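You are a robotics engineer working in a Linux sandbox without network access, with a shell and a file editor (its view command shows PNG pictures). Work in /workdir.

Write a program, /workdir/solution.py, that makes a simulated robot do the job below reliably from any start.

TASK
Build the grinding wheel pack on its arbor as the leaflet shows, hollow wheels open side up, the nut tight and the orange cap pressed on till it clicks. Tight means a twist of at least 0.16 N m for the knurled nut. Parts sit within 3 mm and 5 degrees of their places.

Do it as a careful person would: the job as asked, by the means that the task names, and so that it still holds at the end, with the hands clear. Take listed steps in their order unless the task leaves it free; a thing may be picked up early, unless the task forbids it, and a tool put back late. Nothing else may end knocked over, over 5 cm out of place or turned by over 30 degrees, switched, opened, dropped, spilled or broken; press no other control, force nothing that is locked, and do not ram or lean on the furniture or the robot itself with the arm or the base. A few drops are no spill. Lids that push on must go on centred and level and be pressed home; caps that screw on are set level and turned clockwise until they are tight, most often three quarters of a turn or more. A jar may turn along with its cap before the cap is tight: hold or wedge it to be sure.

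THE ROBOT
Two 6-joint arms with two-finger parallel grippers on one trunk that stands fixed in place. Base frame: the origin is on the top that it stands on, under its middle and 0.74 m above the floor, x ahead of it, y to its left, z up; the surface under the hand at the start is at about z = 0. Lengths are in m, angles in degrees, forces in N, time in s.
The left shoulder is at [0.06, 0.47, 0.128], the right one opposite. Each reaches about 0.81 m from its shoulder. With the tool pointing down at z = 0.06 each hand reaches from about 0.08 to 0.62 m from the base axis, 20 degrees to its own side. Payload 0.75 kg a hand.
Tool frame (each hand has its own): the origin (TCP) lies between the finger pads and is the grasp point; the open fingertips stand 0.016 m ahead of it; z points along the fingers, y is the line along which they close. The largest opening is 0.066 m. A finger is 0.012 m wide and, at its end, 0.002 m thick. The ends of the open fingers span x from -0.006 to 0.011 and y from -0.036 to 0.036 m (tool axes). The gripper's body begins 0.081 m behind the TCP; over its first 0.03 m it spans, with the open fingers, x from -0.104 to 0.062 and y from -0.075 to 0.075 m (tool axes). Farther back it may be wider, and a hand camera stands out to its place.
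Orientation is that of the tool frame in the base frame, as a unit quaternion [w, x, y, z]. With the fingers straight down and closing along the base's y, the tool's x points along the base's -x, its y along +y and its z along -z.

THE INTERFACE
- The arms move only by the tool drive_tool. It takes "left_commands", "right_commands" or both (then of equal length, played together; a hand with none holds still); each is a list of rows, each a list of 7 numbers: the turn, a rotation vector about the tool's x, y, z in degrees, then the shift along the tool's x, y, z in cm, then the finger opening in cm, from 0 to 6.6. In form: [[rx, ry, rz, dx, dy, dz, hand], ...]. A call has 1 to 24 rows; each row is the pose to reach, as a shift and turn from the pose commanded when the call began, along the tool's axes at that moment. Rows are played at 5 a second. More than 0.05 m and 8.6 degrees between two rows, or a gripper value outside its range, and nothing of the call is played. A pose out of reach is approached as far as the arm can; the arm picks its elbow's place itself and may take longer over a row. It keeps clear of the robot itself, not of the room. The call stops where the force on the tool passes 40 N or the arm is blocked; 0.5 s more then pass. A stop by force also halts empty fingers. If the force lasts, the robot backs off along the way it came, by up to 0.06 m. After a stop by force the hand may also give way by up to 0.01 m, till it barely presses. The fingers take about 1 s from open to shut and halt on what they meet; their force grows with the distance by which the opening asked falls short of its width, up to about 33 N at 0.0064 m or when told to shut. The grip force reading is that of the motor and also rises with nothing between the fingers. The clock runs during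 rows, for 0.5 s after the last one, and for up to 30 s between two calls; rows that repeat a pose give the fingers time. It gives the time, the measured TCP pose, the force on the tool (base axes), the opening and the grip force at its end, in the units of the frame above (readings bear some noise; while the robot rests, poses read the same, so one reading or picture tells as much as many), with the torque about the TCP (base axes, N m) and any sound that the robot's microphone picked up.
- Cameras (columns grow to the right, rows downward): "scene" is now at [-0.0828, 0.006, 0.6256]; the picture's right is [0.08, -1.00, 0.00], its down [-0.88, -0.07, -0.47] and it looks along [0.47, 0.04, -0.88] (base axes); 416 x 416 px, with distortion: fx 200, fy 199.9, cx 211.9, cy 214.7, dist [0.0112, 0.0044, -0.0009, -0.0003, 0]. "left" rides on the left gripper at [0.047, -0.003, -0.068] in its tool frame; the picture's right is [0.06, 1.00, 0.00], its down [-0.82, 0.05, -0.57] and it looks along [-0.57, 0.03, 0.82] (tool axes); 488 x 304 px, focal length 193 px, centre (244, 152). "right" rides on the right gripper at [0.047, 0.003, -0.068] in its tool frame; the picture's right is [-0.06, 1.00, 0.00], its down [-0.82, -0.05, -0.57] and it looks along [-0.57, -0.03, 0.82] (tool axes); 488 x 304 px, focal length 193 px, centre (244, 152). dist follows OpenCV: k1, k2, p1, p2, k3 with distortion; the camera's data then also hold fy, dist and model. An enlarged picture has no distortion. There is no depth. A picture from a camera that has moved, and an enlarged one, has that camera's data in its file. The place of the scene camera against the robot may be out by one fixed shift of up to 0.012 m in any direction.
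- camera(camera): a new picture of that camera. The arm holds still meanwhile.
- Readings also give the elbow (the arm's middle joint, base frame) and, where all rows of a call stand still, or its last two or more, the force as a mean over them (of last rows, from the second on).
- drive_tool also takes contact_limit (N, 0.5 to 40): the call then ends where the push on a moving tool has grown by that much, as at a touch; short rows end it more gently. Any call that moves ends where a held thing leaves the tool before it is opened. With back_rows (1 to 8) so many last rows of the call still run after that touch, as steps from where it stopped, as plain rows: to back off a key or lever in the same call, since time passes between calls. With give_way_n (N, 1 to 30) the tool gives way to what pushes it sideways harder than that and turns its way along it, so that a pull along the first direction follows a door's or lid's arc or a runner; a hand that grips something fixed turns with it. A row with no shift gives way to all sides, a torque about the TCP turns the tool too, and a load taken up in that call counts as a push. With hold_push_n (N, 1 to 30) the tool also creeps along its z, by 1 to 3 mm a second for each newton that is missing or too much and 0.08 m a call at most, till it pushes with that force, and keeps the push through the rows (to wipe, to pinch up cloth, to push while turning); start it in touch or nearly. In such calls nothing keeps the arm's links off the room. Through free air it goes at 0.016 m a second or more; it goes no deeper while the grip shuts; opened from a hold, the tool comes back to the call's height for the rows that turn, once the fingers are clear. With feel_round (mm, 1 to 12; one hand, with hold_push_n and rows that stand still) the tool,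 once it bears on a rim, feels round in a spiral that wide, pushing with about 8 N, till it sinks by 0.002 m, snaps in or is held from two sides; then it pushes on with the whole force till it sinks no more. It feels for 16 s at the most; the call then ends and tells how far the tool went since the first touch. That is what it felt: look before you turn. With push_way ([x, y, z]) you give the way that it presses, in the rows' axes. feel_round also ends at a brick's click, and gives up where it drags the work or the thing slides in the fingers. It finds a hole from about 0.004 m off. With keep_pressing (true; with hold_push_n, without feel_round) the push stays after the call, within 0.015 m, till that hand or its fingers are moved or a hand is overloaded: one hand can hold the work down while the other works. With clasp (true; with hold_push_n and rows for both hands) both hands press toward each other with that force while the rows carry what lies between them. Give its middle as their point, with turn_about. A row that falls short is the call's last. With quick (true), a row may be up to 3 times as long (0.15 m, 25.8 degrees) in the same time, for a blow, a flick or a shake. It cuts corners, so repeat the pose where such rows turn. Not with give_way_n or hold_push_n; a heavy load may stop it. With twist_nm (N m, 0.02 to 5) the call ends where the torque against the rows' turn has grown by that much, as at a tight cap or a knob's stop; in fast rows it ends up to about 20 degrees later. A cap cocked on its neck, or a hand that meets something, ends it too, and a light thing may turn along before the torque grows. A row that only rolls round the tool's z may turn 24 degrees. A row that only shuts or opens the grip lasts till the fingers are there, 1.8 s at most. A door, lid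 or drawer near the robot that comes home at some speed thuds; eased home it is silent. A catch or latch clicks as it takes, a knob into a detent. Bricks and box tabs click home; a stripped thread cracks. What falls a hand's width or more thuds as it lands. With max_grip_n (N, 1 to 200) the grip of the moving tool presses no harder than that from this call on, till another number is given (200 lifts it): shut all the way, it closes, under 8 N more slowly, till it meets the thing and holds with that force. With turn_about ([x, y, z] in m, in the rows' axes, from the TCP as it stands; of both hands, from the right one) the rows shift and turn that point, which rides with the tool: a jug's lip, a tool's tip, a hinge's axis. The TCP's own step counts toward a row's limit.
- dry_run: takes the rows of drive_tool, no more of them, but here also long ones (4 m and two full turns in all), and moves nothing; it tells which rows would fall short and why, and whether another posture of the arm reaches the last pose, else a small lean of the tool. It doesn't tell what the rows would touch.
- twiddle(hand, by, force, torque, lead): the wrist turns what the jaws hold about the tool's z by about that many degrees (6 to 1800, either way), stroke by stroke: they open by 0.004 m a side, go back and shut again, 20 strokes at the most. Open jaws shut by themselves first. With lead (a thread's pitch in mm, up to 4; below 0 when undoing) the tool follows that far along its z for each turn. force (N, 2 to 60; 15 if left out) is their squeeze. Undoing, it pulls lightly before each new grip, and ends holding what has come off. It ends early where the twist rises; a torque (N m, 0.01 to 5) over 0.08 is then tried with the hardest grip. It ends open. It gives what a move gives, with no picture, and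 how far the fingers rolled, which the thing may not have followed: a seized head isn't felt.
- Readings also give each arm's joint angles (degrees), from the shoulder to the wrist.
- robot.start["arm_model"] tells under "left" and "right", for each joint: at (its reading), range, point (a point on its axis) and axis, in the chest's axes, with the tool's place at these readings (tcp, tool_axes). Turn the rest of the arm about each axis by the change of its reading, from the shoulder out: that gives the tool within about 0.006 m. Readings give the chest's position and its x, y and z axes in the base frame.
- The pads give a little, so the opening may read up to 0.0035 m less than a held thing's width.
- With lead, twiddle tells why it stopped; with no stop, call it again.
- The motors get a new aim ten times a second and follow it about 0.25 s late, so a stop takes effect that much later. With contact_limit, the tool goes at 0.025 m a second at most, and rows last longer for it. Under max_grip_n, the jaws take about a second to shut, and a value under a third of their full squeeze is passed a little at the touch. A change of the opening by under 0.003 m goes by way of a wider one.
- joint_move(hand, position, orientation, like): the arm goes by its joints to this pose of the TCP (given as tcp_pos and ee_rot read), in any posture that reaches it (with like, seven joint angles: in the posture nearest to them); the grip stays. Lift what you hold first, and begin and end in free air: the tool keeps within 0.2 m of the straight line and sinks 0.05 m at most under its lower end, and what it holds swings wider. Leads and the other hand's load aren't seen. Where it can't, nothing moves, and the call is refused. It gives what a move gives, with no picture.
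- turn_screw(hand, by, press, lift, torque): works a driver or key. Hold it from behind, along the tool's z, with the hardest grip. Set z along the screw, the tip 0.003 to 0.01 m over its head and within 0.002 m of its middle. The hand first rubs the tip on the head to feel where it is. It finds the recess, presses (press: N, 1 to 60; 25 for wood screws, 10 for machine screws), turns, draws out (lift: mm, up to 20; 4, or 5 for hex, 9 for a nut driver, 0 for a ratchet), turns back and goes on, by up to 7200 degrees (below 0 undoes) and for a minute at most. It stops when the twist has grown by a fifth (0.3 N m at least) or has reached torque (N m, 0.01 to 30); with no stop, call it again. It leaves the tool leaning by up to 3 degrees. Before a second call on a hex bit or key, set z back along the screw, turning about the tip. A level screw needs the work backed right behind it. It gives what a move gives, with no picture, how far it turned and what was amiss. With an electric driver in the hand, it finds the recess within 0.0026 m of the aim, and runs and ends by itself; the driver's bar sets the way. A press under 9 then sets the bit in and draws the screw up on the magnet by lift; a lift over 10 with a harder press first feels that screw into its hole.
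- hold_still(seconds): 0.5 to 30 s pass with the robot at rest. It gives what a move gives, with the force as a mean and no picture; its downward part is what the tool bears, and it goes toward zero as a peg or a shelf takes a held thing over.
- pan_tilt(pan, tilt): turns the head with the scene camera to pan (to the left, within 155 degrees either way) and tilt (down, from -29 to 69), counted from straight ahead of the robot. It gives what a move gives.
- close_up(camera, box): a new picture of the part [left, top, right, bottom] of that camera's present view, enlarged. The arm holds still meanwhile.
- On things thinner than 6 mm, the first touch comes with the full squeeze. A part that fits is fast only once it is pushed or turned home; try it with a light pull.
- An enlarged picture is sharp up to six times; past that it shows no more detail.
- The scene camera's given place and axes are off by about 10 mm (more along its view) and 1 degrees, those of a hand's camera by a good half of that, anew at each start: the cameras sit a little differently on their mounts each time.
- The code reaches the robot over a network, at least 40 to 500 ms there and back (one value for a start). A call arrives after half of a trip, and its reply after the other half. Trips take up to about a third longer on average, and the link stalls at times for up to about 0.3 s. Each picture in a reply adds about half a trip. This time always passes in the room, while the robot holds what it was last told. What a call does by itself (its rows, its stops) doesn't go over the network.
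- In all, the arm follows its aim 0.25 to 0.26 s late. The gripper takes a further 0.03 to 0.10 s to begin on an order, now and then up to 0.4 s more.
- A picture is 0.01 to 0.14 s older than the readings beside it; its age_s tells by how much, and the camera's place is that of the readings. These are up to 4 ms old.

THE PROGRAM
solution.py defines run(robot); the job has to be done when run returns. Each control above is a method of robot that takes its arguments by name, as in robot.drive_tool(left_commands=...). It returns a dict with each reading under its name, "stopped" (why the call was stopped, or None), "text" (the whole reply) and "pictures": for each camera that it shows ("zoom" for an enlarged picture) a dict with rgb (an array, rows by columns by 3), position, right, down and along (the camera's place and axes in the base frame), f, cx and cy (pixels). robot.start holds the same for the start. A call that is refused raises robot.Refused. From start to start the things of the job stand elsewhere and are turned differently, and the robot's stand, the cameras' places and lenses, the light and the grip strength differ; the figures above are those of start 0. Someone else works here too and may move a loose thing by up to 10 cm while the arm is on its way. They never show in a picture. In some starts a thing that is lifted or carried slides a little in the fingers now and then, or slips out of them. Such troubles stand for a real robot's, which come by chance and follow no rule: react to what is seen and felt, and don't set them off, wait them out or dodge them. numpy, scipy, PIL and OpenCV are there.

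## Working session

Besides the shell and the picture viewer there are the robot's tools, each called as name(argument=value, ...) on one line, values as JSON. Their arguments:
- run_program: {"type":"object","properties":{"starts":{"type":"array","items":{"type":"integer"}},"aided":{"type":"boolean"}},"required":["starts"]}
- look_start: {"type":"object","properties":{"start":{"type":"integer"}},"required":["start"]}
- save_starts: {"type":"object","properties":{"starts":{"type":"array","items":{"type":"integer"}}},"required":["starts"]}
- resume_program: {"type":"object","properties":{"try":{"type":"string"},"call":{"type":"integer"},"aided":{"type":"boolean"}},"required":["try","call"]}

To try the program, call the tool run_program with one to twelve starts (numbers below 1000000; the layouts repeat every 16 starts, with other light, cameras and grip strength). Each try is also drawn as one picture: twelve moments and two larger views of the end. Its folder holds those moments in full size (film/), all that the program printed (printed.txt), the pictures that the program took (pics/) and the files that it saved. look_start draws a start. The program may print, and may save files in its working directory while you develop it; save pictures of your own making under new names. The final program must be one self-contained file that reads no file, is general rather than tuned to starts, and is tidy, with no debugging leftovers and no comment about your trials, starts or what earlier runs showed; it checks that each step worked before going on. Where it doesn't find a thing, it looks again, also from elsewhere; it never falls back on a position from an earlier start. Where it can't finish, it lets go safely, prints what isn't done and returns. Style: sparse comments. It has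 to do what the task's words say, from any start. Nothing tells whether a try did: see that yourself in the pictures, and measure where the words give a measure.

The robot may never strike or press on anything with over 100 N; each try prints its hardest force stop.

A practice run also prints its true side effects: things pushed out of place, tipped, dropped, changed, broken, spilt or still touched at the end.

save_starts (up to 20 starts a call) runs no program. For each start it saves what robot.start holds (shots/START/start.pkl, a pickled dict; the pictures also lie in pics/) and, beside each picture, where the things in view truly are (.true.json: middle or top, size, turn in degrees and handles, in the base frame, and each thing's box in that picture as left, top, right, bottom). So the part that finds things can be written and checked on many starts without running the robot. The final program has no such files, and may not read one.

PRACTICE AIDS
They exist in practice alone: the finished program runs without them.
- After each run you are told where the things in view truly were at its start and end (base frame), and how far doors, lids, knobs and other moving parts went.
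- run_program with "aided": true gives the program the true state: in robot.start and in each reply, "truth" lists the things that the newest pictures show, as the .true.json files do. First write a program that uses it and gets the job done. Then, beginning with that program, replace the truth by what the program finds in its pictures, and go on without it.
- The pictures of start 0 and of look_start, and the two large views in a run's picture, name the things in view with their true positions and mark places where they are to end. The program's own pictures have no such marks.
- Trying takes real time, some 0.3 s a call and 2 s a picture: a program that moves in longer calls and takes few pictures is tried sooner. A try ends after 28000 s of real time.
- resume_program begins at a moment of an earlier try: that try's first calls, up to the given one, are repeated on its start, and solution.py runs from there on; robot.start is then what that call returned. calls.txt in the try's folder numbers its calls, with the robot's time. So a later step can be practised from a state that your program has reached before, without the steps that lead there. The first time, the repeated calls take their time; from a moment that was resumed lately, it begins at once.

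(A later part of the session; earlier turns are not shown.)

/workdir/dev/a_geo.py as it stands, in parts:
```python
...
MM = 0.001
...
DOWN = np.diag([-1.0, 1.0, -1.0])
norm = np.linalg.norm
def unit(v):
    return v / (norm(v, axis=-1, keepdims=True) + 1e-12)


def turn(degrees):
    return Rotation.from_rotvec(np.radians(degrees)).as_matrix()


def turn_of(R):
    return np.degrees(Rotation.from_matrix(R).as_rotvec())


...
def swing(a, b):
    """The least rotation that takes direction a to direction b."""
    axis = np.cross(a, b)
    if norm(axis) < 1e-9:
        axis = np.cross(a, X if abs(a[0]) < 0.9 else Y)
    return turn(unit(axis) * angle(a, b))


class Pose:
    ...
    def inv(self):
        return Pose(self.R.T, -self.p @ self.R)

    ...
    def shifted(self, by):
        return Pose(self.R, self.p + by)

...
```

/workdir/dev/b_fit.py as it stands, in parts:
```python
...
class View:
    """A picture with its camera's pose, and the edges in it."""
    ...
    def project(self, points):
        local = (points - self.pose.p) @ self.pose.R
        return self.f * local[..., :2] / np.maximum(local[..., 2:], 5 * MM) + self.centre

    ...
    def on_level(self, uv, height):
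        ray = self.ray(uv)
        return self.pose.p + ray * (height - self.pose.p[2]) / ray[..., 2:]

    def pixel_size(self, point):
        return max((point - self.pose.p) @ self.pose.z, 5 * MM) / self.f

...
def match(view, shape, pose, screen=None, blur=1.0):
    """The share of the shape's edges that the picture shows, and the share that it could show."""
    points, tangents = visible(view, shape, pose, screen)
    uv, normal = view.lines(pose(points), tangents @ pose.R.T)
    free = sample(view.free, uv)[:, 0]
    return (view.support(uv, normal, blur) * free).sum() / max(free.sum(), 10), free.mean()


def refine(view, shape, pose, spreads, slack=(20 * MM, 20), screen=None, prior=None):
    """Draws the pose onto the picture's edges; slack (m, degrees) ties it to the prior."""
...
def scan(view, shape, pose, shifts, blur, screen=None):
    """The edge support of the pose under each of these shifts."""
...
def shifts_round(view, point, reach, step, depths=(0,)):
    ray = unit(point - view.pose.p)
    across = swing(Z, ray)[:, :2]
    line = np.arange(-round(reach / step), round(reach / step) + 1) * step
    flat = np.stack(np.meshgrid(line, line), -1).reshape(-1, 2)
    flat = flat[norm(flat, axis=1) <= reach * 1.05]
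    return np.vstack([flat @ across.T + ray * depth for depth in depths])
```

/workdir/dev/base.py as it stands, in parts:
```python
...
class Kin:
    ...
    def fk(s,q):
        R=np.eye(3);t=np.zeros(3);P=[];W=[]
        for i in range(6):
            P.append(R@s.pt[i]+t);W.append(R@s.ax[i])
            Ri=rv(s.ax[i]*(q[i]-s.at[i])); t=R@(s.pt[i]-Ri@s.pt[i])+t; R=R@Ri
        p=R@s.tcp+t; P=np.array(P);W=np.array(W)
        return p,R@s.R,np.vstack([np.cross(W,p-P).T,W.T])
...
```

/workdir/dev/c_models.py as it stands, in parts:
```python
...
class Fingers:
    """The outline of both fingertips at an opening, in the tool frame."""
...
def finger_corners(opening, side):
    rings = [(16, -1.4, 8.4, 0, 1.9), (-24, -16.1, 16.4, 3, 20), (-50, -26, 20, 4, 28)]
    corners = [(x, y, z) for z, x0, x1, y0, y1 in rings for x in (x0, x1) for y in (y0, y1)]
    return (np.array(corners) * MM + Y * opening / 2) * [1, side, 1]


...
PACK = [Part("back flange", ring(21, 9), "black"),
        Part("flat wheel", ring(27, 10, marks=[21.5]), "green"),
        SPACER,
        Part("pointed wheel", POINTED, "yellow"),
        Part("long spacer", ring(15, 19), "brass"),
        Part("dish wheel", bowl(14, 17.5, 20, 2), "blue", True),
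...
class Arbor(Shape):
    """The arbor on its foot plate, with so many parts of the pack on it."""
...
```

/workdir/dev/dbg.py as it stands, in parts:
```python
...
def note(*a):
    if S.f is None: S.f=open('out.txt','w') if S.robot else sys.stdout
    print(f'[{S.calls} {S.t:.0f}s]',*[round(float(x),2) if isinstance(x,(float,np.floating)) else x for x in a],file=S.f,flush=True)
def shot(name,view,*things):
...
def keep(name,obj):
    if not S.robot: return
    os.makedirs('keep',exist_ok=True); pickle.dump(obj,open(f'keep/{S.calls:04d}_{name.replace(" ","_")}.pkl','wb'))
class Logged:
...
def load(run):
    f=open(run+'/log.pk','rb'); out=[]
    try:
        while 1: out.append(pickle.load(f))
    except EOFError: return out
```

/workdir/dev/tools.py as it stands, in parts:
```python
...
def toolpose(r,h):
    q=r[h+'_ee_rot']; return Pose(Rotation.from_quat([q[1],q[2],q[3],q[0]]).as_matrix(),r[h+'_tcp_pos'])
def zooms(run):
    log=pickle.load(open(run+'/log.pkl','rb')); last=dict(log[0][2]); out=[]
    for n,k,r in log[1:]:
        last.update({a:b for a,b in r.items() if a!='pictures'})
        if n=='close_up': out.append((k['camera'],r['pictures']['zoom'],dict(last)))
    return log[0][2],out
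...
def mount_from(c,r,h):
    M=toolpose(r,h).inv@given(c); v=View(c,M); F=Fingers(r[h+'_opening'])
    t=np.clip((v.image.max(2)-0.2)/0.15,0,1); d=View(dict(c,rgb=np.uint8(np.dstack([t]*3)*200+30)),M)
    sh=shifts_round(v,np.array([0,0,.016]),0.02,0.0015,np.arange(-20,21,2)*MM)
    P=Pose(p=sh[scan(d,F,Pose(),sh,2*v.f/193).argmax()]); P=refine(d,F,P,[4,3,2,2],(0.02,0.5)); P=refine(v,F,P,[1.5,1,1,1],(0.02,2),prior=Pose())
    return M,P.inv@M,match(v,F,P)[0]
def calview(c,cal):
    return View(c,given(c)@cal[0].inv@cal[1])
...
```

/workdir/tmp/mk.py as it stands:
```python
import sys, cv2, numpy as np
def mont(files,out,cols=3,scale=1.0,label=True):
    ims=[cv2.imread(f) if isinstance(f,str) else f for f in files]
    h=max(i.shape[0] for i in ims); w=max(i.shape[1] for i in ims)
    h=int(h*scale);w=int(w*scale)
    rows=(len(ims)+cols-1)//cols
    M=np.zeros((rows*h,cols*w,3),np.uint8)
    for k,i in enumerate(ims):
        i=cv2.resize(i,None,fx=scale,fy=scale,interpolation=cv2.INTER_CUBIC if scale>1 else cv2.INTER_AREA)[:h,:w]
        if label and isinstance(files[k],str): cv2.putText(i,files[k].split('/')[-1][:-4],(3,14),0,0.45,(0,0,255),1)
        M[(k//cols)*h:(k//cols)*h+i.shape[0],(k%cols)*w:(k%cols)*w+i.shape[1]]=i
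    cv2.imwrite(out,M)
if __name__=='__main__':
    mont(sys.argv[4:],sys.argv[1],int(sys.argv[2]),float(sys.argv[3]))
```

```bash
cd /workdir && cat > tmp/cal1.py <<'EOF'
import sys; sys.path.insert(0,'/workdir/dev')
from tools import *
from base import Kin
import os
def collect():
    st,zs=zooms('runs/007_start4'); cal={zs[i][0]:mount_from(zs[i][1],zs[i][2],zs[i][0]) for i in(0,28)}
    S=Arbor(0); obs=[]
    for i in range(56):
        if i%28<4 or (i%28>=16 and (i%28-16)%3): continue
        h,c,r=zs[i]; v=calview(c,cal[h])
        P=Pose(turn([0,0,-2]),[0.218,-0.012,0]); px=v.pixel_size(P.p)
        sh=shifts_round(v,P.p,0.03,px*3,np.arange(-9,10,3)*MM); P=P.shifted(sh[scan(v,S,P,sh,4).argmax()]); P=refine(v,S,P,[6,5,4,3,3,2,2,2,1.5,1,1])
        T=toolpose(r,h); obs.append(dict(h=h,T=T,rel=T.inv@P,q=np.array(r[h+'_joint angles'])[[0,1,3,4,5,6]],m=match(v,S,P)[0],i=i))
    st6,zs=zooms('runs/006_start4'); parts=[]
    NM={'flat grinding wheel':1,'pointed grinding wheel':3,'dish grinding wheel':5,'cup grinding wheel':7,'thread cap':10,'back flange':0,'short spacer':2,'long spacer':4,'clamp collar':8,'knurled nut':9}
    TT=[t for t in st6['truth'] if t['name'] in NM]
    for h,c,r in zs:
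        if abs(r[h+'_tcp_pos'][1])>0.4: continue
        t=min(TT,key=lambda t:norm(np.array(t['centre'][:2])-r[h+'_tcp_pos'][:2])); v=calview(c,cal[h]); S=PACK[NM[t['name']]].shape
        P=Pose(p=t['centre']); px=v.pixel_size(P.p); sh=shifts_round(v,P.p,0.025,px*3,np.arange(-15,16,3)*MM)
        P=P.shifted(sh[scan(v,S,P,sh,3).argmax()]); P=refine(v,S,P,[4,3,3,2,2,1.5,1,1]); T=toolpose(r,h)
        parts.append(dict(h=h,T=T,rel=T.inv@P,q=np.array(r[h+'_joint angles'])[[0,1,3,4,5,6]],m=match(v,S,P)[0],true=np.array(t['centre']),name=t['name']))
    return st,obs,parts
if not os.path.exists('tmp/cal1.pkl'): pickle.dump(collect(),open('tmp/cal1.pkl','wb'))
st,obs,parts=pickle.load(open('tmp/cal1.pkl','rb'))
K={h:Kin(st,h) for h in('left','right')}
def true_tool(o,d):
    p,R,J=K[o['h']].fk(o['q']); w=J@np.radians(d[:6]); return Pose(turn(np.degrees(w[3:]))@o['T'].R,o['T'].p+w[:3])@Pose(turn(d[6:9]),d[9:12]*MM)
def solve(use,sig):
    def res(x):
        A=Pose(turn([0,0,x[2]]),[x[0],x[1],0]); out=[x[3:]/np.tile(sig,2)]
        for o in use:
            d=x[3:15] if o['h']=='left' else x[15:]; P=true_tool(o,d)@o['rel']; m=Z*0.1
            out+= [(P(m)-A(m))/MM/0.7, turn_of(P.R@A.R.T)/0.3]
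        return np.concatenate(out)
    x=least_squares(res,np.r_[0.217,-0.01,0,np.zeros(24)],loss='soft_l1',x_scale=np.r_[.001,.001,np.ones(25)]).x
    print('arbor',x[:2]*1e3,x[2]); print(' L',x[3:15]); print(' R',x[15:]); return x
def show(x,all=True):
    A=Pose(turn([0,0,x[2]]),[x[0],x[1],0]); m=Z*0.1
    for o in obs if all else []:
        d=x[3:15] if o['h']=='left' else x[15:]; P=true_tool(o,d)@o['rel']; P0=o['T']@o['rel']
        print(o['h'][0],o['i'],round(o['m'],2),(P(m)-A(m))/MM,turn_of(P.R@A.R.T),'  raw',(P0(m)-A(m))/MM,turn_of(P0.R),o['q'].round())
    for o in parts:
        d=x[3:15] if o['h']=='left' else x[15:]; P=true_tool(o,d)@o['rel']; P0=o['T']@o['rel']
        print(o['h'][0],o['name'][:8],(P.p-o['true'])/MM,turn_of(swing(Z,P.z))[:2],'  raw',(P0.p-o['true'])/MM,turn_of(swing(Z,P0.z))[:2])
x=solve([o for o in obs if o['m']>0.5],[1,1,1,2,2,3,.6,.6,.6,1,1,1]); show(x)
x=solve([o for o in obs if o['i']%28 in(5,)],[.5,.7,.7,1.5,1.5,3,.5,.5,.5,.1,.1,.1]); show(x,0)
EOF
python3 tmp/cal1.py
```

```text
arbor [212.9725 -10.0908] -0.02033457945502368
 L [-0.5623  0.1156  0.0913  0.9754  1.6481 -0.8102  0.1054 -0.1661  0.0247  0.96    0.3558 -0.1611]
 R [-0.7163 -0.2599  0.6979  1.3117  1.4119 -5.1928 -0.4522 -0.2499 -0.0481  1.0448  0.4452  0.6509]
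r 4 0.74 [ 0.4003 -0.0714 -0.1104] [ 0.0145  0.098  -0.037 ]   raw [6.2319 8.0021 2.3326] [ 0.9501 -1.5108 -4.788 ] [ 72.  27.  54.  -0. 100.  72.]
r 5 0.67 [ 0.3652 -0.1167 -0.0461] [-0.0219  0.1618 -0.034 ]   raw [5.3651 7.4679 2.5002] [ 0.8686 -1.3905 -4.6409] [72. 25. 62.  0. 92. 72.]
r 6 0.62 [-0.2055 -0.1745 -0.012 ] [-0.0144 -0.1133 -0.0462]   raw [5.5767 9.8244 1.5846] [ 0.7643 -1.7575 -4.6901] [69. 27. 58.  0. 94. 69.]
r 7 0.64 [0.7886 0.3213 0.2949] [-0.0062  0.0853 -0.0606]   raw [6.5993 8.9084 2.8608] [ 0.8725 -1.9091 -4.6617] [72. 25. 62. -0. 93. 27.]
r 8 0.66 [1.2207 0.7963 0.2619] [ 0.0122  0.1095 -0.0485]   raw [7.1585 9.9465 3.0616] [ 1.0665 -2.124  -4.6449] [72. 25. 63.  0. 93. -8.]
r 9 0.69 [ 0.0949 -0.2162 -0.2051] [ 0.0027  0.0794 -0.0299]   raw [5.1961 7.6446 2.3744] [ 0.9311 -1.4318 -4.6539] [72. 25. 62.  0. 93. 73.]
r 10 0.67 [-0.5578  0.1921 -0.3269] [ 0.0301  0.166  -0.0453]   raw [3.5243 7.9511 2.1946] [ 1.2549 -1.1387 -4.6593] [ 72.  25.  62.  -0.  93. 118.]
r 11 0.62 [-0.7721  0.8568  0.5747] [-0.0799  0.133  -0.2751]   raw [2.9892 8.8018 3.1424] [ 1.4165 -1.2635 -4.8875] [ 72.  25.  62.   0.  93. 153.]
r 12 0.68 [0.1667 0.0049 0.0497] [-0.007  0.102 -0.009]   raw [5.3087 7.8868 2.5195] [ 0.8947 -1.4784 -4.6191] [72. 25. 62.  0. 93. 72.]
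r 13 0.69 [-0.5466  0.1151  0.2533] [ 0.0736 -0.0255 -0.0206]   raw [ 4.6539  3.6562 -0.1877] [-1.0611 -1.6114 -4.7038] [ 65.  32.  51.  19. 104.  68.]
r 14 0.62 [ 0.5969 -0.0677  0.3293] [-0.0385  0.2553 -0.0797]   raw [ 4.2559 12.3796  5.5566] [ 2.8419 -1.1077 -3.9905] [ 80.  21.  68. -20.  87.  81.]
r 15 0.7 [0.8108 0.0843 0.0036] [ 0.0252  0.0065 -0.1077]   raw [7.3757 8.1874 2.2204] [ 0.9392 -1.4285 -5.2167] [ 72.  32.  33.   0. 115.  72.]
r 16 0.64 [-0.1335  0.6064  0.0105] [-0.4795  0.0888  0.0178]   raw [14.5094  8.9532  4.6081] [ 0.3289 -2.0658 -4.3038] [68.  6. 94. -0. 80.  8.]
r 19 0.52 [-0.5395 -0.7461  0.6219] [-0.266   0.2048  0.1672]   raw [12.9288  7.2873  6.8308] [ 0.7445 -1.2358 -3.9836] [ 65.  -1. 111.   3.  60. -16.]
r 22 0.54 [-0.4489  0.0765 -1.5545] [0.6489 0.0348 0.0937]   raw [7.3872 7.5422 5.7387] [ 1.9149  0.337  -3.5836] [ 65.  -2. 123.  15.  30. -26.]
r 25 0.51 [-0.7917 -0.1381 -1.3952] [ 0.5894 -0.0476  0.0068]   raw [5.0059 5.4399 4.1857] [ 1.5299  0.8651 -3.4746] [ 66.   5. 127.  44.  13. -54.]
l 32 0.69 [ 0.2312 -0.1683  0.0267] [-0.0245  0.0234  0.029 ]   raw [ 3.9998 -9.3097  1.559 ] [-1.4154 -1.2736  0.5103] [ 73.  34.  42.  -0. 105.  73.]
l 33 0.67 [0.0922 0.1443 0.0192] [0.0149 0.0714 0.0393]   raw [ 3.2752 -8.3408  1.6176] [-1.3696 -1.2302  0.4131] [73. 31. 52.  0. 97. 73.]
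l 34 0.67 [-0.3293  0.0392  0.0891] [ 0.0491 -0.1091  0.0048]   raw [ 3.2064 -8.5795  1.0049] [-1.2553 -1.4865  0.4087] [70. 34. 47.  0. 99. 70.]
l 35 0.62 [-0.2731 -0.0301  0.2433] [ 0.0148 -0.0249  0.0576]   raw [ 2.8363 -8.0257  1.898 ] [-1.5279 -1.2913  0.4288] [ 73.  31.  52.  -0.  97. 118.]
l 36 0.62 [-0.3244 -0.0448  0.4361] [ 0.0255 -0.0352  0.0346]   raw [ 2.4851 -7.7078  2.1637] [-1.615  -1.3614  0.4027] [ 73.  31.  53.   0.  96. 153.]
l 37 0.67 [ 0.1609  0.0852 -0.0088] [-0.0024  0.0872  0.0023]   raw [ 3.4654 -8.5589  1.6595] [-1.3884 -1.2051  0.3792] [73. 31. 52.  0. 97. 73.]
l 38 0.63 [ 0.379  -0.1593 -0.0712] [0.1095 0.12   0.0752]   raw [ 3.2552 -9.0695  1.5008] [-1.1859 -1.3219  0.4289] [73. 31. 52. -0. 97. 28.]
l 39 0.61 [ 0.6362 -0.0366  0.032 ] [0.0825 0.1047 0.0734]   raw [ 3.0869 -9.0956  1.67  ] [-1.2275 -1.4399  0.4449] [73. 31. 52.  0. 97. -7.]
l 40 0.67 [ 0.1028  0.0135 -0.0376] [0.0156 0.1128 0.0259]   raw [ 3.2906 -8.4616  1.5532] [-1.3697 -1.1976  0.3914] [73. 31. 52.  0. 97. 73.]
l 41 0.7 [-0.4035 -0.0078  0.4329] [-0.0499 -0.0613  0.1368]   raw [ 2.6635 -7.6686 -0.0469] [-0.9269 -1.374   1.0494] [ 66.  39.  39.  20. 110.  72.]
l 42 0.59 [0.4481 0.0104 0.2644] [ 0.1661  0.2678 -0.0712]   raw [ 2.6592 -9.9352  3.7223] [-1.5844 -0.8561 -0.3278] [ 80.  27.  60. -20.  90.  80.]
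l 43 0.69 [ 0.5063 -0.2874 -0.0822] [0.0493 0.0037 0.0826]   raw [  4.8387 -10.8488   2.0151] [-1.4367 -1.1455  0.8043] [ 74.  41.  16.  -3. 122.  73.]
l 44 0.54 [-0.3544 -0.2326  1.0316] [ 0.5936  0.1115 -0.0288]   raw [ 3.5424 -8.4993  4.5701] [-0.5873 -1.4644  0.0991] [69. 10. 88.  0. 82.  9.]
l 47 0.51 [-0.5857 -0.1662 -0.7192] [-0.2474 -0.0499 -0.0275]   raw [ 1.6684 -7.5225  4.1762] [-1.4195 -1.5807 -0.0249] [ 67.   3. 107.   3.  61. -15.]
l 50 0.52 [-0.1665 -0.5165 -1.1277] [-0.3175 -0.094   0.0438]   raw [ 0.365  -6.7151  4.8553] [-1.4786 -1.395   0.046 ] [ 67.   2. 118.  13.  30. -22.]
l 53 0.51 [-0.0363  0.2163 -1.2042] [-0.2831 -0.04   -0.0091]   raw [ 0.2875 -3.9991  3.8205] [-1.0643 -1.4264  0.2462] [ 68.   8. 122.  38.  12. -46.]
l flat gri [-5.4405 -0.6194 -0.0999] [-0.0951 -0.1704]   raw [-4.1161 -8.7818  1.0221] [-1.8037 -0.9343]
l short sp [-4.7218 -0.0568 -2.1733] [-0.1423  1.3805]   raw [ 0.4955 -7.2317 -1.4355] [-1.4762  0.1146]
l pointed  [-6.1806  0.0218 -0.3848] [ 0.0916 -0.3525]   raw [-2.2498 -7.6491  0.5258] [-1.3434 -1.5085]
l long spa [-5.6109  1.2204 -2.0545] [ 0.1993 -0.4878]   raw [ 0.8026 -4.7155 -0.9778] [-0.3579 -2.2523]
l dish gri [-6.5589  0.7779 -0.8046] [-0.1723 -0.9072]   raw [ 1.6529 -2.9173 -0.0831] [-0.4232 -2.7214]
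l clamp co [-5.9781 -0.6242 -1.3214] [1.965  2.1432]   raw [-4.2692 -8.8884 -0.3651] [0.2318 1.4664]
r back fla [-5.8087 -0.3851 -2.6527] [ 0.1143 -0.7425]   raw [ 1.152   7.7249 -0.3657] [ 0.5965 -2.4414]
r short sp [-7.4096 -0.6783 -3.2911] [0.1677 2.2333]   raw [ 2.131   5.1351 -1.0176] [0.2022 0.3132]
r cup grin [-5.5217  0.5351 -0.9019] [ 0.2485 -0.5388]   raw [-2.1661 10.4816  1.4935] [ 1.4508 -1.642 ]
r knurled  [-6.0965 -0.0055 -1.8226] [ 0.1521 -0.1586]   raw [-0.6137  9.4373  0.8256] [ 1.2058 -1.4283]
r thread c [-8.4134 -0.3333 -2.1404] [-0.2341 -0.4925]   raw [2.3816 3.6387 0.284 ] [-0.6715 -2.3762]
arbor [212.4704  -9.1865] -2.2389558019979754
 L [-0.2415 -0.1251  0.4557  0.5017  1.6929 -2.7471  0.2428  0.0924  0.0604 -0.      0.0037  0.0011]
 R [-0.1539 -0.13    0.5913  0.845   1.1717 -2.4323 -0.2918  0.0857 -0.0564  0.0003 -0.0037  0.0012]
l flat gri [-5.3581  1.3721 -0.4773] [-0.0797 -0.2736]   raw [-4.1161 -8.7818  1.0221] [-1.8037 -0.9343]
l short sp [-4.5842  1.9238 -3.1966] [0.0418 1.371 ]   raw [ 0.4955 -7.2317 -1.4355] [-1.4762  0.1146]
l pointed  [-6.2287  1.9703 -1.0407] [ 0.1924 -0.4031]   raw [-2.2498 -7.6491  0.5258] [-1.3434 -1.5085]
l long spa [-6.9612  1.9429 -2.2646] [ 0.4187 -0.3974]   raw [ 0.8026 -4.7155 -0.9778] [-0.3579 -2.2523]
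l dish gri [-7.7604  1.8985 -1.5822] [ 0.0306 -0.713 ]   raw [ 1.6529 -2.9173 -0.0831] [-0.4232 -2.7214]
l clamp co [-5.3916  1.4913 -1.968 ] [2.0742 1.9509]   raw [-4.2692 -8.8884 -0.3651] [0.2318 1.4664]
r back fla [-5.5389  1.3555 -2.3755] [-0.1119 -0.8906]   raw [ 1.152   7.7249 -0.3657] [ 0.5965 -2.4414]
r short sp [-6.3537  1.1093 -3.002 ] [-0.0994  2.1153]   raw [ 2.131   5.1351 -1.0176] [0.2022 0.3132]
r cup grin [-5.6404  1.8172 -0.5131] [ 0.2224 -0.6552]   raw [-2.1661 10.4816  1.4935] [ 1.4508 -1.642 ]
r knurled  [-5.2296  1.1899 -1.2948] [ 0.0794 -0.29  ]   raw [-0.6137  9.4373  0.8256] [ 1.2058 -1.4283]
r thread c [-6.6805  0.7498 -1.7148] [-0.6606 -0.5592]   raw [2.3816 3.6387 0.284 ] [-0.6715 -2.3762]
```

```bash
cd /workdir
cat > dev/d_arm.py <<'EOF'
from c_models import *  # DEV
from dbg import note, shot, keep  # DEV

OPEN = 0.066


class Trouble(Exception):
    pass


def camera_pose(picture):
    axes = np.array([picture["right"], picture["down"], picture["along"]]).T
    return Pose(Rotation.from_matrix(axes).as_matrix(), picture["position"])


def facing_down(yaw, lean=0):
    return turn(Z * yaw) @ DOWN @ turn(Y * lean)


def enlarged(robot, camera, lens, local, radius):
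    """A close-up of what lies within the radius of a point in the camera's frame."""
    size = np.array(lens["rgb"].shape[1::-1])
    depth = max(local[2], 0.02)
    half = size / 2 * np.clip(2 * lens["f"] * radius / depth / size[1], 1 / 6, 1)
    middle = np.clip(lens["f"] * local[:2] / depth + [lens["cx"], lens["cy"]], half, size - half)
    box = [int(round(v)) for v in (*(middle - half), *(middle + half))]
    return robot.close_up(camera=camera, box=box)["pictures"]["zoom"]


class Arm:
    """One arm with its hand and camera. Poses are true ones: the readings less the joints' offsets."""
    JOINTS = [0, 1, 3, 4, 5, 6]

    def __init__(self, robot, side):
        self.robot, self.side, self.sign = robot, side, 1 if side == "left" else -1
        model = robot.start["arm_model"][side]
        chest = Pose(np.array(robot.start["chest axes"]).T, robot.start["chest position"])
        self.rest, self.limits = np.array(model["at"])[self.JOINTS], np.array(model["range"])[self.JOINTS]
        self.points = chest(np.array(model["point"])[self.JOINTS])
        self.axes = unit(np.array(model["axis"])[self.JOINTS] @ chest.R.T)
        self.rest_tool = chest @ Pose(Rotation.from_matrix(np.array(model["tool_axes"]).T).as_matrix(), model["tcp"])
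        self.shoulder = self.points[1]
        self.offsets, self.slack, self.aim = np.zeros(6), np.zeros(6), OPEN
        self.read(robot.start)
        self.lens = robot.start["pictures"][side]
        self.mount = self.stated_mount = self.pose.inv @ camera_pose(self.lens)

    def chain(self, joints):
        """The tool's pose at these joint angles, and the Jacobian."""
        link, points, axes = Pose(), [], []
        for R, point, axis in zip(turn(self.axes * (joints - self.rest)[:, None]), self.points, self.axes):
            points.append(link(point))
            axes.append(link.R @ axis)
            link = link @ Pose(R, point - R @ point)
        tool = link @ self.rest_tool
        return tool, np.vstack([np.cross(axes, tool.p - points).T, np.transpose(axes)])

    def solve(self, pose, joints=None):
        """The joint angles for a pose, near the given ones or else with the elbow up; None out of reach."""
        if joints is None:
            way = pose.p - 0.2 * pose.z - self.shoulder
            heading = np.degrees(np.arctan2(way[1], way[0]))
            yaw = np.degrees(np.arctan2(-pose.R[0, 1], pose.R[1, 1]))
            joints = np.array([-self.sign * heading, 0, 90, 0, 80, self.sign * ((yaw - heading + 180) % 360 - 180)])
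        for _ in range(25):
            tool, jacobian = self.chain(joints)
            miss = np.r_[pose.p - tool.p, np.radians(turn_of(pose.R @ tool.R.T))]
            if abs(miss).max() < 2e-5:
                return joints
            step = np.degrees(np.linalg.solve(jacobian.T @ jacobian + 1e-6 * np.eye(6), jacobian.T @ miss))
            joints = joints + step * min(1, 20 / abs(step).max())
        return None

    def reach(self, pose):
        """The joint angles for a pose that lies well within the arm's range, else None."""
        joints = self.solve(pose)
        if joints is not None and (abs(joints - self.limits.mean(1)) < np.ptp(self.limits, axis=1) / 2 - 8).all():
            return joints if joints[4] > 15 and joints[2] > 20 else None

    def read(self, reply):
        self.reply = reply
        w, x, y, z = reply[self.side + "_ee_rot"]
        self.joints = np.array(reply[self.side + "_joint angles"])[self.JOINTS]
        self.note_pose(Pose(Rotation.from_quat([x, y, z, w]).as_matrix(), reply[self.side + "_tcp_pos"]))
        self.opening = reply[self.side + "_opening"]
        self.force, self.torque = np.array(reply[self.side + "_ft_force"]), np.array(reply[self.side + "_ft_torque"])

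    def note_pose(self, stated):
        joints = self.solve(stated, self.joints)
        self.joints = self.joints if joints is None else joints

    @property
    def pose(self):
        return self.chain(self.joints + self.offsets)[0]

    def play(self):
        """Half of the band in which each joint sticks, in degrees."""
        return np.array([0.27, 1.5 * norm((self.pose.p - self.shoulder)[:2]), 0.5, 0.15, 0.2, 0.15])

    def drive(self, poses, **options):
        rows = [[*map(float, turn_of(pose.R)), *map(float, pose.p * 100), float(self.aim * 100)] for pose in poses]
        self.read(self.robot.drive_tool(**{self.side + "_commands": rows}, **options))
        return self.reply["stopped"]

    def follow(self, path, **options):
        """Drives through these poses, leading each joint by its play. Tells why it stopped, if it did."""
        while path:
            play, before, slack = self.play(), self.joints, self.slack
            origin = self.chain(before + slack)[0].inv
            joints, turning, rows = before, before, []
            for pose in path[:20]:
                joints = self.solve(pose, joints + self.offsets)
                if joints is None:
                    raise Trouble("a pose is out of reach")
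                joints = joints - self.offsets
                moves = abs(joints - turning) > 0.08
                slack = np.where(moves, np.sign(joints - turning) * play, slack)
                turning = np.where(moves, joints, turning)
                rows.append(origin @ self.chain(joints + slack)[0])
            stopped = self.drive(within_row_limits(rows), **options)
            self.slack = np.clip(slack + (0 if stopped else joints - self.joints), -play, play)
            moved = (abs(self.joints - before) > 0.15) & ((self.joints - before) * slack > 0)
            self.slack = np.where(moved, slack, self.slack)
            if stopped:
                note('   stopped', stopped[:90])  # DEV
                return stopped
            path = path[20:]

    def move(self, target, step=0.025, **options):
        """A straight move."""
        start = self.pose
        spin = turn_of(target.R @ start.R.T)
        shares = eased(max(norm(target.p - start.p) / step, norm(spin) / 5))
        return self.follow([Pose(turn(spin * s) @ start.R, start.p + (target.p - start.p) * s) for s in shares], **options)

    def sweep(self, target, joints=None):
        """A straight move on which the tool turns the way that the wrist can follow."""
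        start, first = self.pose, self.joints + self.offsets
        last = self.solve(target) if joints is None else joints
        if last is None:
            raise Trouble("a pose is out of reach")
        shares = eased(max(norm(target.p - start.p) / 0.03, norm((last - first)[[0, 3, 4, 5]]) / 7))
        turns = [self.chain(first + (last - first) * s)[0].R for s in shares]
        return self.follow([Pose(R, start.p + (target.p - start.p) * s) for R, s in zip(turns, shares)])

    def settle(self, target, across=1 * MM, along=2 * MM, tries=5, way=Z):
        """Moves until the tool is within these distances of the target, across and along the way."""
        for left in range(tries, -1, -1):
            miss = self.pose.p - target.p
            if norm(np.cross(miss, way)) < across and abs(miss @ way) < along \
                    and norm(turn_of(self.pose.R @ target.R.T)) < 1.2:
                return True
            if not left or self.move(target):
                return False
            note('   settle', (self.pose.p - target.p) / MM, turn_of(self.pose.R @ target.R.T), self.force)  # DEV

    def fingers(self, opening, **options):
        self.aim = min(opening, OPEN)
        self.drive([Pose()] * 2, **options)

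    def snap(self, picture):
        self.note_pose(camera_pose(picture) @ self.stated_mount.inv)
        tool = self.pose
        view = View(picture, tool @ self.mount)
        for side in (1, -1):
            hull = cv2.convexHull(np.int32(view.project(tool(finger_corners(self.opening, side)))))
            cv2.fillPoly(view.free, [hull], 0)
            cv2.polylines(view.free, [hull], True, 0, 7)
        return view

    def look(self, point, radius):
        return self.snap(enlarged(self.robot, self.side, self.lens, (self.pose @ self.mount).inv(point), radius))

    def find_mount(self):
        """Finds how the camera truly sits, from the fingertips in its picture."""
        picture = enlarged(self.robot, self.side, self.lens, Z * 0.09, 0.042)
        view, fingers = View(picture, self.stated_mount), Fingers(self.opening)
        light = np.clip((view.image.max(2) - 0.2) / 0.15, 0, 1)
        outline = View(dict(picture, rgb=np.uint8(np.dstack([light] * 3) * 200 + 30)), view.pose)
        shifts = shifts_round(view, Z * 16 * MM, 22 * MM, 1.5 * MM, np.arange(-22, 23, 2) * MM)
        seen = Pose(p=shifts[scan(outline, fingers, Pose(), shifts, view.f / 96).argmax()])
        seen = refine(outline, fingers, seen, [4, 3, 2, 2], (20 * MM, 0.5))
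        seen = refine(view, fingers, seen, [1.5, 1, 1, 1], (20 * MM, 2), prior=Pose())
        self.mount = self.first_mount = seen.inv @ self.stated_mount
        note('mount', self.side, seen.p / MM, turn_of(seen.R), match(view, fingers, seen)[0])  # DEV
        return match(view, fingers, seen)[0] > 0.6


def eased(steps):
    """Shares of a way of so many steps, with a gentle start and end."""
    if steps <= 2:
        return np.linspace(0, 1, int(np.ceil(max(steps, 1))) + 1)[1:]
    speed = np.r_[0.5, np.ones(int(np.ceil(steps)) - 1), 0.5]
    return np.cumsum(speed) / speed.sum()


def within_row_limits(rows):
    out = [Pose()]
    for row in rows:
        last = out[-1]
        spin = turn_of(row.R @ last.R.T)
        count = int(max(norm(row.p - last.p) / 0.047, norm(spin) / 8)) + 1
        out += [Pose(turn(spin * s) @ last.R, last.p + (row.p - last.p) * s) for s in np.arange(1, count + 1) / count]
    return out[1:]


def calibrate(arms, sightings, arbor):
    """Fits the joints' offsets and the arbor's place to the hands' sightings of the arbor."""
    spread = np.tile([0.6, 0.7, 0.7, 1.5, 1.5, 3, 0.5, 0.5, 0.5, 0.5, 0.5, 0.5], 2)

    def unpack(values):
        for arm, own in zip(arms, values[3:].reshape(2, 12)):
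            arm.offsets, arm.mount = own[:6], Pose(turn(own[6:9]), own[9:] * MM) @ arm.first_mount
        return Pose(turn(Z * values[2]), [values[0] * MM, values[1] * MM, 0])

    def misfit(values):
        place, misses = unpack(values), [values[3:] / spread]
        for arm, joints, seen in sightings:
            seen = arm.chain(joints + arm.offsets)[0] @ arm.mount @ seen
            misses += [(seen(Z * 0.1) - place(Z * 0.1)) / (0.6 * MM), turn_of(seen.R @ place.R.T) / 0.25]
        return np.concatenate(misses)

    fit = least_squares(misfit, np.r_[arbor.p[:2] / MM, turn_of(arbor.R)[2], np.zeros(24)], loss="soft_l1", max_nfev=25)
    note('calibrated', fit.x[:3], fit.x[3:15], fit.x[15:], 'worst', abs(fit.fun[24:]).max())  # DEV
    return unpack(fit.x)


class Head:
    def __init__(self, robot):
        self.robot, self.lens, self.error = robot, robot.start["pictures"]["scene"], Pose()

    def look(self, point, radius):
        picture = enlarged(self.robot, "scene", self.lens, (self.error @ camera_pose(self.lens)).inv(point), radius)
        return View(picture, self.error @ camera_pose(picture))
EOF
cat >> dev/b_fit.py <<'EOF'


def locate(view, shape, pose, reach, depth, slack=(20 * MM, 20), screen=None):
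    """Seeks the shape within reach of a pose and fits it."""
    shifts = shifts_round(view, pose.p, reach, max(3 * view.pixel_size(pose.p), reach / 14),
                          np.linspace(-depth, depth, 2 * int(np.ceil(depth / (4 * MM))) + 1))
    start = pose.shifted(shifts[scan(view, shape, pose, shifts, 3, screen).argmax()])
    return refine(view, shape, start, [5, 4, 3, 2, 2, 1.5, 1, 1], slack, screen)
EOF
cat > solution.py <<'EOF'
import sys; sys.path.insert(0,'/workdir/dev')
from d_arm import *
from dbg import Logged
def strip(v): return dict(rgb=v.rgb,f=v.f,cx=v.centre[0],cy=v.centre[1],R=v.pose.R,p=v.pose.p,free=v.free>0.5)
def run(robot):
    robot=Logged(robot)
    arms=[Arm(robot,s) for s in('left','right')]; head=Head(robot)
    for a in arms:
        a.park=Pose(facing_down(0),[0.25,a.sign*0.45,0.25]); a.sweep(a.park); a.find_mount()
    robot.camera(camera='scene'); keep('truth',robot.truth); T=robot.truth
    v=head.look(np.array([0.22,0,0.03]),0.19); keep('first',strip(v)); S=Arbor(0); best=[]
    g=np.stack(np.meshgrid(np.arange(0.04,0.38,.003),np.arange(-.12,.12,.003),[-.03,0,.03]),-1).reshape(-1,3)
    for x in (0.12,0.2,0.28):
        P=Pose(p=[x,0,0]); sh=g[abs(g[:,0]-x)<0.06]-P.p; sc=scan(v,S,P,sh,2); best.append((sc.max(),P.shifted(sh[sc.argmax()])))
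    A=max(best,key=lambda b:b[0])[1]
    v=head.look(A(Z*0.07),0.1); A=locate(v,S,A,0.01,0.03); note('scene arbor',A.p/MM,turn_of(A.R),match(v,S,A)[0]); shot('scene',v,(S,A)); seen=A
    A=Pose(p=[*v.on_level(v.project(A.p),0)[:2],0]); sights=[]
    for a in arms:
        for yaw,lean,d in((0,0,(0,0,0.235)),(-a.sign*80,-22,(0,a.sign*0.03,0.215)),(a.sign*50,10,(0.0,0,0.215))):
            G=Pose(facing_down(yaw,lean),A.p+d); a.sweep(G); note('at',(a.pose.p-G.p)/MM)
            v=a.look(A(Z*0.09),0.075); P=locate(v,S,A,0.035,0.012); m=match(v,S,P)[0]; note(a.side,P.p/MM,turn_of(P.R),m); shot('arb',v,(S,P))
            if m>0.45: sights.append((a,a.joints,v.pose.inv@P)); A=calibrate(arms,sights,A)
        a.sweep(a.park)
    head.error=A@seen.inv; keep('arbor',(A.R,A.p)); note('head',head.error.p/MM,turn_of(head.error.R))
    tiles=[strip(head.look(np.array([x,y,0.01]),0.16)) for x in(0.0,0.22,0.44) for y in(0.39,0.13,-0.13,-0.39)]
    keep('tiles',tiles)
    N=['long spacer','dish grinding wheel','cup grinding wheel','knurled nut','thread cap']; out=[]
    for t in robot.start['truth']+T:
        if t['name'] not in N: continue
        N.remove(t['name']); c=np.array(t['centre']); a=arms[0 if c[1]>0 else 1]
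        z6=strip(head.look(c,0.04))
        near=norm((c-A.p)[:2])<0.15 or c[0]>0.36 or norm(c[:2])<0.16
        a.sweep(Pose(facing_down(0),[*c[:2],0.22]))
        if not near: a.move(Pose(facing_down(0),[*c[:2],0.10]))
        out.append((t,z6,strip(a.look(c,0.06))))
        a.move(Pose(facing_down(0),[*c[:2],0.22])); a.sweep(a.park)
    keep('hover',out)
EOF
```

```text
(no output)
```

run_program(starts=[15], aided=true)

```text
start 15: the program crashed; ended at 10 s after 7 calls; force stops 0; side effects: none; picture: runs/009_start15/film.png
truly, at the start (base frame, m): back flange middle [0.171, -0.114, 0.023], turned -104.0 degrees; flat grinding wheel middle [0.175, 0.126, 0.023], turned -76.0 degrees; short spacer middle [0.213, 0.301, 0.023], turned -76.0 degrees; pointed grinding wheel middle [0.233, 0.223, 0.023], turned -76.0 degrees; long spacer middle [0.375, -0.098, 0.01], turned 90.0 degrees; dish grinding wheel middle [0.086, 0.25, 0.012], turned 105.0 degrees; short spacer middle [0.229, -0.212, 0.023], turned -104.0 degrees; cup grinding wheel middle [0.052, -0.315, 0.01], turned -101.0 degrees; clamp collar middle [0.155, 0.204, 0.023], turned -76.0 degrees; knurled nut middle [0.258, -0.269, 0.017], turned 68.0 degrees; thread cap middle [0.349, -0.037, 0.008], turned 121.0 degrees; peg board middle [0.194, 0.214, 0.012], turned -76.0 degrees; wheel pack leaflet middle [0.515, 0.111, 0.133], turned -89.0 degrees; peg board middle [0.19, -0.202, 0.012], turned -104.0 degrees
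truly, at the end (base frame, m): back flange middle [0.171, -0.114, 0.023], turned -104.0 degrees; flat grinding wheel middle [0.175, 0.126, 0.023], turned -76.0 degrees; short spacer middle [0.213, 0.301, 0.023], turned -76.0 degrees; pointed grinding wheel middle [0.233, 0.223, 0.023], turned -76.0 degrees; long spacer middle [0.375, -0.098, 0.01], turned 90.0 degrees; dish grinding wheel middle [0.086, 0.25, 0.012], turned 105.0 degrees; short spacer middle [0.229, -0.212, 0.023], turned -104.0 degrees; cup grinding wheel middle [0.052, -0.315, 0.01], turned -101.0 degrees; clamp collar middle [0.155, 0.204, 0.023], turned -76.0 degrees; knurled nut middle [0.258, -0.269, 0.017], turned 68.0 degrees; thread cap middle [0.349, -0.037, 0.008], turned 121.0 degrees; peg board middle [0.194, 0.214, 0.012], turned -76.0 degrees; peg board middle [0.19, -0.202, 0.012], turned -104.0 degrees; work shorts middle [0.139, -0.752, 0.032], its own corners (two of the hem, then the upper outer ends) [[0.095, -0.744, 0.001], [0.105, -0.857, 0.001], [0.214, -0.866, 0.006], [0.235, -0.745, 0.002]], the middle of its top edge [0.172, -0.827, 0.001], 19% lying open; shipping label middle [0.425, 0.755, 0.075], turned -90.0 degrees; label feeder middle [0.451, 0.755, 0.038], turned -90.0 degrees
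Traceback (most recent call last):
  File "solution.py", line 20, in run
    G=Pose(facing_down(yaw,lean),A.p+d); a.sweep(G); note('at',(a.pose.p-G.p)/MM)
                                         ~~~~~~~^^^
  File "/workdir/dev/d_arm.py", line 141, in sweep
    raise Trouble("a pose is out of reach")
d_arm.Trouble: a pose is out of reach
```

```bash
cd /workdir && cat runs/009_start15/out.txt; python3 - <<'EOF'
import sys,pickle,json,glob; sys.path.insert(0,'dev')
from d_arm import *
np.set_printoptions(precision=0,suppress=True)
for s in range(16):
    st=pickle.load(open(f'shots/{s}/start.pkl','rb')); c=st['pictures']['scene']; v=View(c,camera_pose(c)); im=v.image
    T=json.load(open(glob.glob(f'shots/{s}/pics/*scene*.true.json')[0]))['things']
    B=[t['centre'][:2] for t in T if t['name']=='peg board']
    r,g,b=im[...,0],im[...,1],im[...,2]; m=(b>r*1.25)&(g>r*1.15)&(g>0.75*b); m[:, :150]=0; m[:,270:]=0; m[:150]=0
    n,l,stt,cen=cv2.connectedComponentsWithStats(cv2.dilate(np.uint8(m),np.ones((5,5)))); k=1+stt[1:,4].argmax(); x,y,w,h=stt[k,:4]
    print(s,v.on_level([x+w/2,y+h/2],0.01)[:2]*1e3,st['arm_model']['left']['point'][1],st['chest position'],B)
EOF
```

```text
[2 3s] mount left [-9.8  2.9  8. ] [-0.1 -0.1  0.8] 0.83
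[4 8s] mount right [ 2.3  2.  -3. ] [-0.4 -0.1 -0.7] 0.89
[7 8s] scene arbor [265.1 -22.    3.7] [-0.1  0.9  0.2] 0.64
0 [252. -17.] [0.06, 0.47, 0.0] [-0.0, 0.0, 0.1279] [[0.246, 0.213], [0.351, -0.218]]
1 [176. -16.] [0.06, 0.47, 0.0] [-0.0001, -0.0001, 0.1279] [[0.205, -0.243], [0.216, 0.227]]
2 [130.  -4.] [0.06, 0.47, 0.0] [-0.0001, 0.0002, 0.1279] [[0.171, 0.201], [0.09, -0.207]]
3 [118.  -9.] [0.06, 0.47, 0.0] [0.0, -0.0001, 0.1281] [[0.127, 0.185], [0.141, -0.228]]
4 [216.  11.] [0.06, 0.47, 0.0] [-0.0, 0.0001, 0.128] [[0.283, -0.237], [0.101, 0.2]]
5 [265.  -2.] [0.06, 0.47, 0.0] [-0.0, -0.0, 0.128] [[0.269, 0.173], [0.324, -0.22]]
6 [249.  42.] [0.06, 0.47, 0.0] [-0.0001, -0.0, 0.1281] [[0.239, 0.272], [0.2, -0.171]]
7 [174.  -4.] [0.06, 0.47, 0.0] [-0.0001, 0.0001, 0.1279] [[0.177, 0.185], [0.215, -0.22]]
8 [112. -18.] [0.06, 0.47, 0.0] [0.0002, 0.0001, 0.128] [[0.1, -0.246], [0.13, 0.207]]
9 [200.  46.] [0.06, 0.47, 0.0] [-0.0001, -0.0001, 0.1279] [[0.241, 0.241], [0.128, -0.183]]
10 [263.  -2.] [0.06, 0.47, 0.0] [-0.0001, -0.0, 0.1279] [[0.274, 0.182], [0.192, -0.213]]
11 [205. -10.] [0.06, 0.47, 0.0] [0.0, -0.0, 0.128] [[0.254, 0.179], [0.2, -0.236]]
12 [262. -17.] [0.06, 0.47, 0.0] [0.0, 0.0001, 0.128] [[0.327, 0.172], [0.219, -0.247]]
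13 [257. -25.] [0.06, 0.47, 0.0] [-0.0002, -0.0, 0.1279] [[0.262, -0.236], [0.232, 0.179]]
14 [125.   4.] [0.06, 0.47, 0.0] [0.0, -0.0, 0.1281] [[0.128, 0.175], [0.166, -0.223]]
15 [260. -23.] [0.06, 0.47, 0.0] [0.0001, 0.0, 0.1279] [[0.194, 0.214], [0.19, -0.202]]
```

```bash
cd /workdir
python3 - <<'EOF'
s=open('dev/d_arm.py').read()
s=s.replace("turn(Y * lean)","turn(-Y * lean)")
s=s.replace('''    def solve(self''','''    def heading(self, point):
        return np.degrees(np.arctan2(*(point - self.shoulder)[1::-1]))

    def solve(self''')
s=s.replace('''            way = pose.p - 0.2 * pose.z - self.shoulder
            heading = np.degrees(np.arctan2(way[1], way[0]))
''','''            heading = self.heading(pose.p - 0.2 * pose.z)
''')
s=s.replace("joints[2] > 20","joints[2] > 30")
open('dev/d_arm.py','w').write(s)
s=open('solution.py').read()
s=s.replace('''        for yaw,lean,d in((0,0,(0,0,0.235)),(-a.sign*80,-22,(0,a.sign*0.03,0.215)),(a.sign*50,10,(0.0,0,0.215))):
            G=Pose(facing_down(yaw,lean),A.p+d); a.sweep(G);''','''        hd=a.heading(A.p); out=turn(Z*hd)@X
        for roll,lean,short in((0,0,0.05),(60,15,0.0),(-60,5,0.02)):
            G=next(G for G in(Pose(facing_down(hd,lean+l)@turn(Z*roll),A.p+Z*0.215-out*short) for l in(0,5,10,15,20)) if a.reach(G) is not None); a.sweep(G);''')
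s=s.replace('''        a.sweep(Pose(facing_down(0),[*c[:2],0.22]))
        if not near: a.move(Pose(facing_down(0),[*c[:2],0.10]))''','''        hd=a.heading(c); G=next(G for G in(Pose(facing_down(hd,l),[*c[:2],0.215]) for l in(0,5,10,15,20,25)) if a.reach(G) is not None)
        G=G.shifted(-0.08*turn(Z*hd)@X) if near else G
        a.sweep(G)
        if not near: a.move(Pose(G.R,[*c[:2],0.10]))''').replace("a.move(Pose(facing_down(0),[*c[:2],0.22])); a.sweep","a.move(G); a.sweep").replace("< 0.15 or","<0.18 or").replace("<0.15 or","<0.18 or")
open('solution.py','w').write(s)
EOF
```

```text
(no output)
```

run_program(starts=[15], aided=true)

```text
start 15: the program crashed; ended at 43 s after 21 calls; force stops 0; side effects: none; picture: runs/010_start15/film.png
truly, at the start (base frame, m): back flange middle [0.171, -0.114, 0.023], turned -104.0 degrees; flat grinding wheel middle [0.175, 0.126, 0.023], turned -76.0 degrees; short spacer middle [0.213, 0.301, 0.023], turned -76.0 degrees; pointed grinding wheel middle [0.233, 0.223, 0.023], turned -76.0 degrees; long spacer middle [0.375, -0.098, 0.01], turned 90.0 degrees; dish grinding wheel middle [0.086, 0.25, 0.012], turned 105.0 degrees; short spacer middle [0.229, -0.212, 0.023], turned -104.0 degrees; cup grinding wheel middle [0.052, -0.315, 0.01], turned -101.0 degrees; clamp collar middle [0.155, 0.204, 0.023], turned -76.0 degrees; knurled nut middle [0.258, -0.269, 0.017], turned 68.0 degrees; thread cap middle [0.349, -0.037, 0.008], turned 121.0 degrees; peg board middle [0.194, 0.214, 0.012], turned -76.0 degrees; wheel pack leaflet middle [0.515, 0.111, 0.133], turned -89.0 degrees; peg board middle [0.19, -0.202, 0.012], turned -104.0 degrees
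truly, at the end (base frame, m): back flange middle [0.171, -0.114, 0.023], turned -104.0 degrees; flat grinding wheel middle [0.175, 0.126, 0.023], turned -76.0 degrees; short spacer middle [0.213, 0.301, 0.023], turned -76.0 degrees; pointed grinding wheel middle [0.233, 0.223, 0.023], turned -76.0 degrees; long spacer middle [0.375, -0.098, 0.01], turned 90.0 degrees; dish grinding wheel middle [0.086, 0.25, 0.012], turned 105.0 degrees; short spacer middle [0.229, -0.212, 0.023], turned -104.0 degrees; cup grinding wheel middle [0.052, -0.315, 0.01], turned -101.0 degrees; clamp collar middle [0.155, 0.204, 0.023], turned -76.0 degrees; knurled nut middle [0.258, -0.269, 0.017], turned 68.0 degrees; thread cap middle [0.349, -0.037, 0.008], turned 121.0 degrees; peg board middle [0.19, -0.202, 0.012], turned -104.0 degrees; wheel pack leaflet middle [0.515, 0.111, 0.133], turned -89.0 degrees; peg board middle [0.194, 0.214, 0.012], turned -76.0 degrees; shipping label middle [0.425, 0.755, 0.075], turned -90.0 degrees; label feeder middle [0.451, 0.755, 0.038], turned -90.0 degrees
Traceback (most recent call last):
  File "solution.py", line 24, in run
    a.sweep(a.park)
    ~~~~~~~^^^^^^^^
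  File "/workdir/dev/d_arm.py", line 146, in sweep
    return self.follow([Pose(R, start.p + (target.p - start.p) * s) for R, s in zip(turns, shares)])
           ~~~~~~~~~~~^^^^^^^^^^^^^^^^^^^^^^^^^^^^^^^^^^^^^^^^^^^^^^^^^^^^^^^^^^^^^^^^^^^^^^^^^^^^^^
  File "/workdir/dev/d_arm.py", line 122, in follow
    stopped = self.drive(within_row_limits(rows), **options)
  File "/workdir/dev/d_arm.py", line 104, in drive
    self.read(self.robot.drive_tool(**{self.side + "_commands": rows}, **options))
              ~~~~~~~~~~~~~~~~~~~~~^^^^^^^^^^^^^^^^^^^^^^^^^^^^^^^^^^^^^^^^^^^^^^
  File "/workdir/dev/dbg.py", line 27, in f
    r=getattr(s.r,name)(**k); S.calls+=1; S.t=r.get('time_s',S.t)
Refused: the rows must be a list of 1 to 24 entries
```

```bash
cd /workdir && cat runs/010_start15/out.txt; python3 tmp/mk.py tmp/a.png 3 0.6 runs/010_start15/dbg/*
```

```text
[2 3s] mount left [-9.8  2.9  8. ] [-0.1 -0.   0.8] 0.82
[4 8s] mount right [ 2.3  2.  -3. ] [-0.4 -0.1 -0.7] 0.89
[7 8s] scene arbor [265.1 -22.    3.7] [-0.1  0.9  0.2] 0.64
[8 14s] at [ 0.9  3.  -2.9]
[9 14s] left [259.9 -22.    3.3] [-1.6  0.2 -3. ] 0.61
[9 14s] calibrated [261.8 -12.3  -2.9] [-0.   0.2  0.2 -0.7  0.9  0.  -0.1  0.1 -0.   0.   0.  -0. ] [ 0.  0. -0. -0. -0. -0. -0.  0.  0.  0. -0.  0.] worst 0.11
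[10 18s] at [-1.2 -1.3 -3.7]
[11 18s] left [267.7 -12.    0.7] [-0.  -1.1 -2.7] 0.61
[11 18s] calibrated [262.9 -10.3  -0.3] [-0.   0.1  0.2 -0.7  1.3  2.5  0.1 -0.3 -0.1  0.  -0.  -0. ] [-0. -0. -0.  0. -0.  0.  0.  0. -0.  0.  0.  0.] worst 0.31
[12 24s] at [ 0.6  0.2 -1.2]
[13 24s] left [264.3  -9.9  -0.5] [-0.  -0.1 -0.3] 0.68
[13 24s] calibrated [263.3 -10.    0. ] [-0.   0.1  0.2 -0.7  1.2  2.9  0.1 -0.1 -0.1  0.3 -0.  -0. ] [ 0. -0.  0. -0.  0.  0.  0.  0. -0.  0.  0. -0.] worst 0.67
[15 32s] at [ 0.9  0.8 -4.1]
[16 32s] right [269.8 -14.7  -1.8] [-1.  -0.9  2.4] 0.56
[16 32s] calibrated [264.9  -9.3   0.3] [-0.2  0.1  0.2 -0.7  1.2  3.   0.1 -0.1 -0.1  0.3 -0.  -0. ] [-0.  -0.1 -0.1  1.1 -0.3  2.1 -0.1 -0.   0.   0.   0.  -0. ] worst 0.62
[17 36s] at [-0.1 -0.1 -3.9]
[18 36s] right [264.7  -9.5   0.3] [-0.4  0.4  0.3] 0.61
[18 36s] calibrated [266.   -8.6   0.4] [-0.3  0.1  0.3 -0.7  1.2  2.9  0.1 -0.1 -0.1  0.3 -0.  -0. ] [ 0.1 -0.2  0.   0.9 -0.5  2.1 -0.3 -0.   0.  -0.  -0.3 -0.1] worst 0.74
[19 42s] at [-0.1  1.2 -0.4]
[20 42s] right [265.6  -9.8   0.6] [-0.3 -0.   0.4] 0.63
[20 42s] calibrated [266.2  -8.4   0.5] [-0.4  0.1  0.3 -0.7  1.2  2.9  0.1 -0.1 -0.1  0.3 -0.  -0. ] [-0.  -0.1  0.   1.  -0.6  1.9 -0.2 -0.   0.   0.1 -0.3 -0. ] worst 0.8
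```

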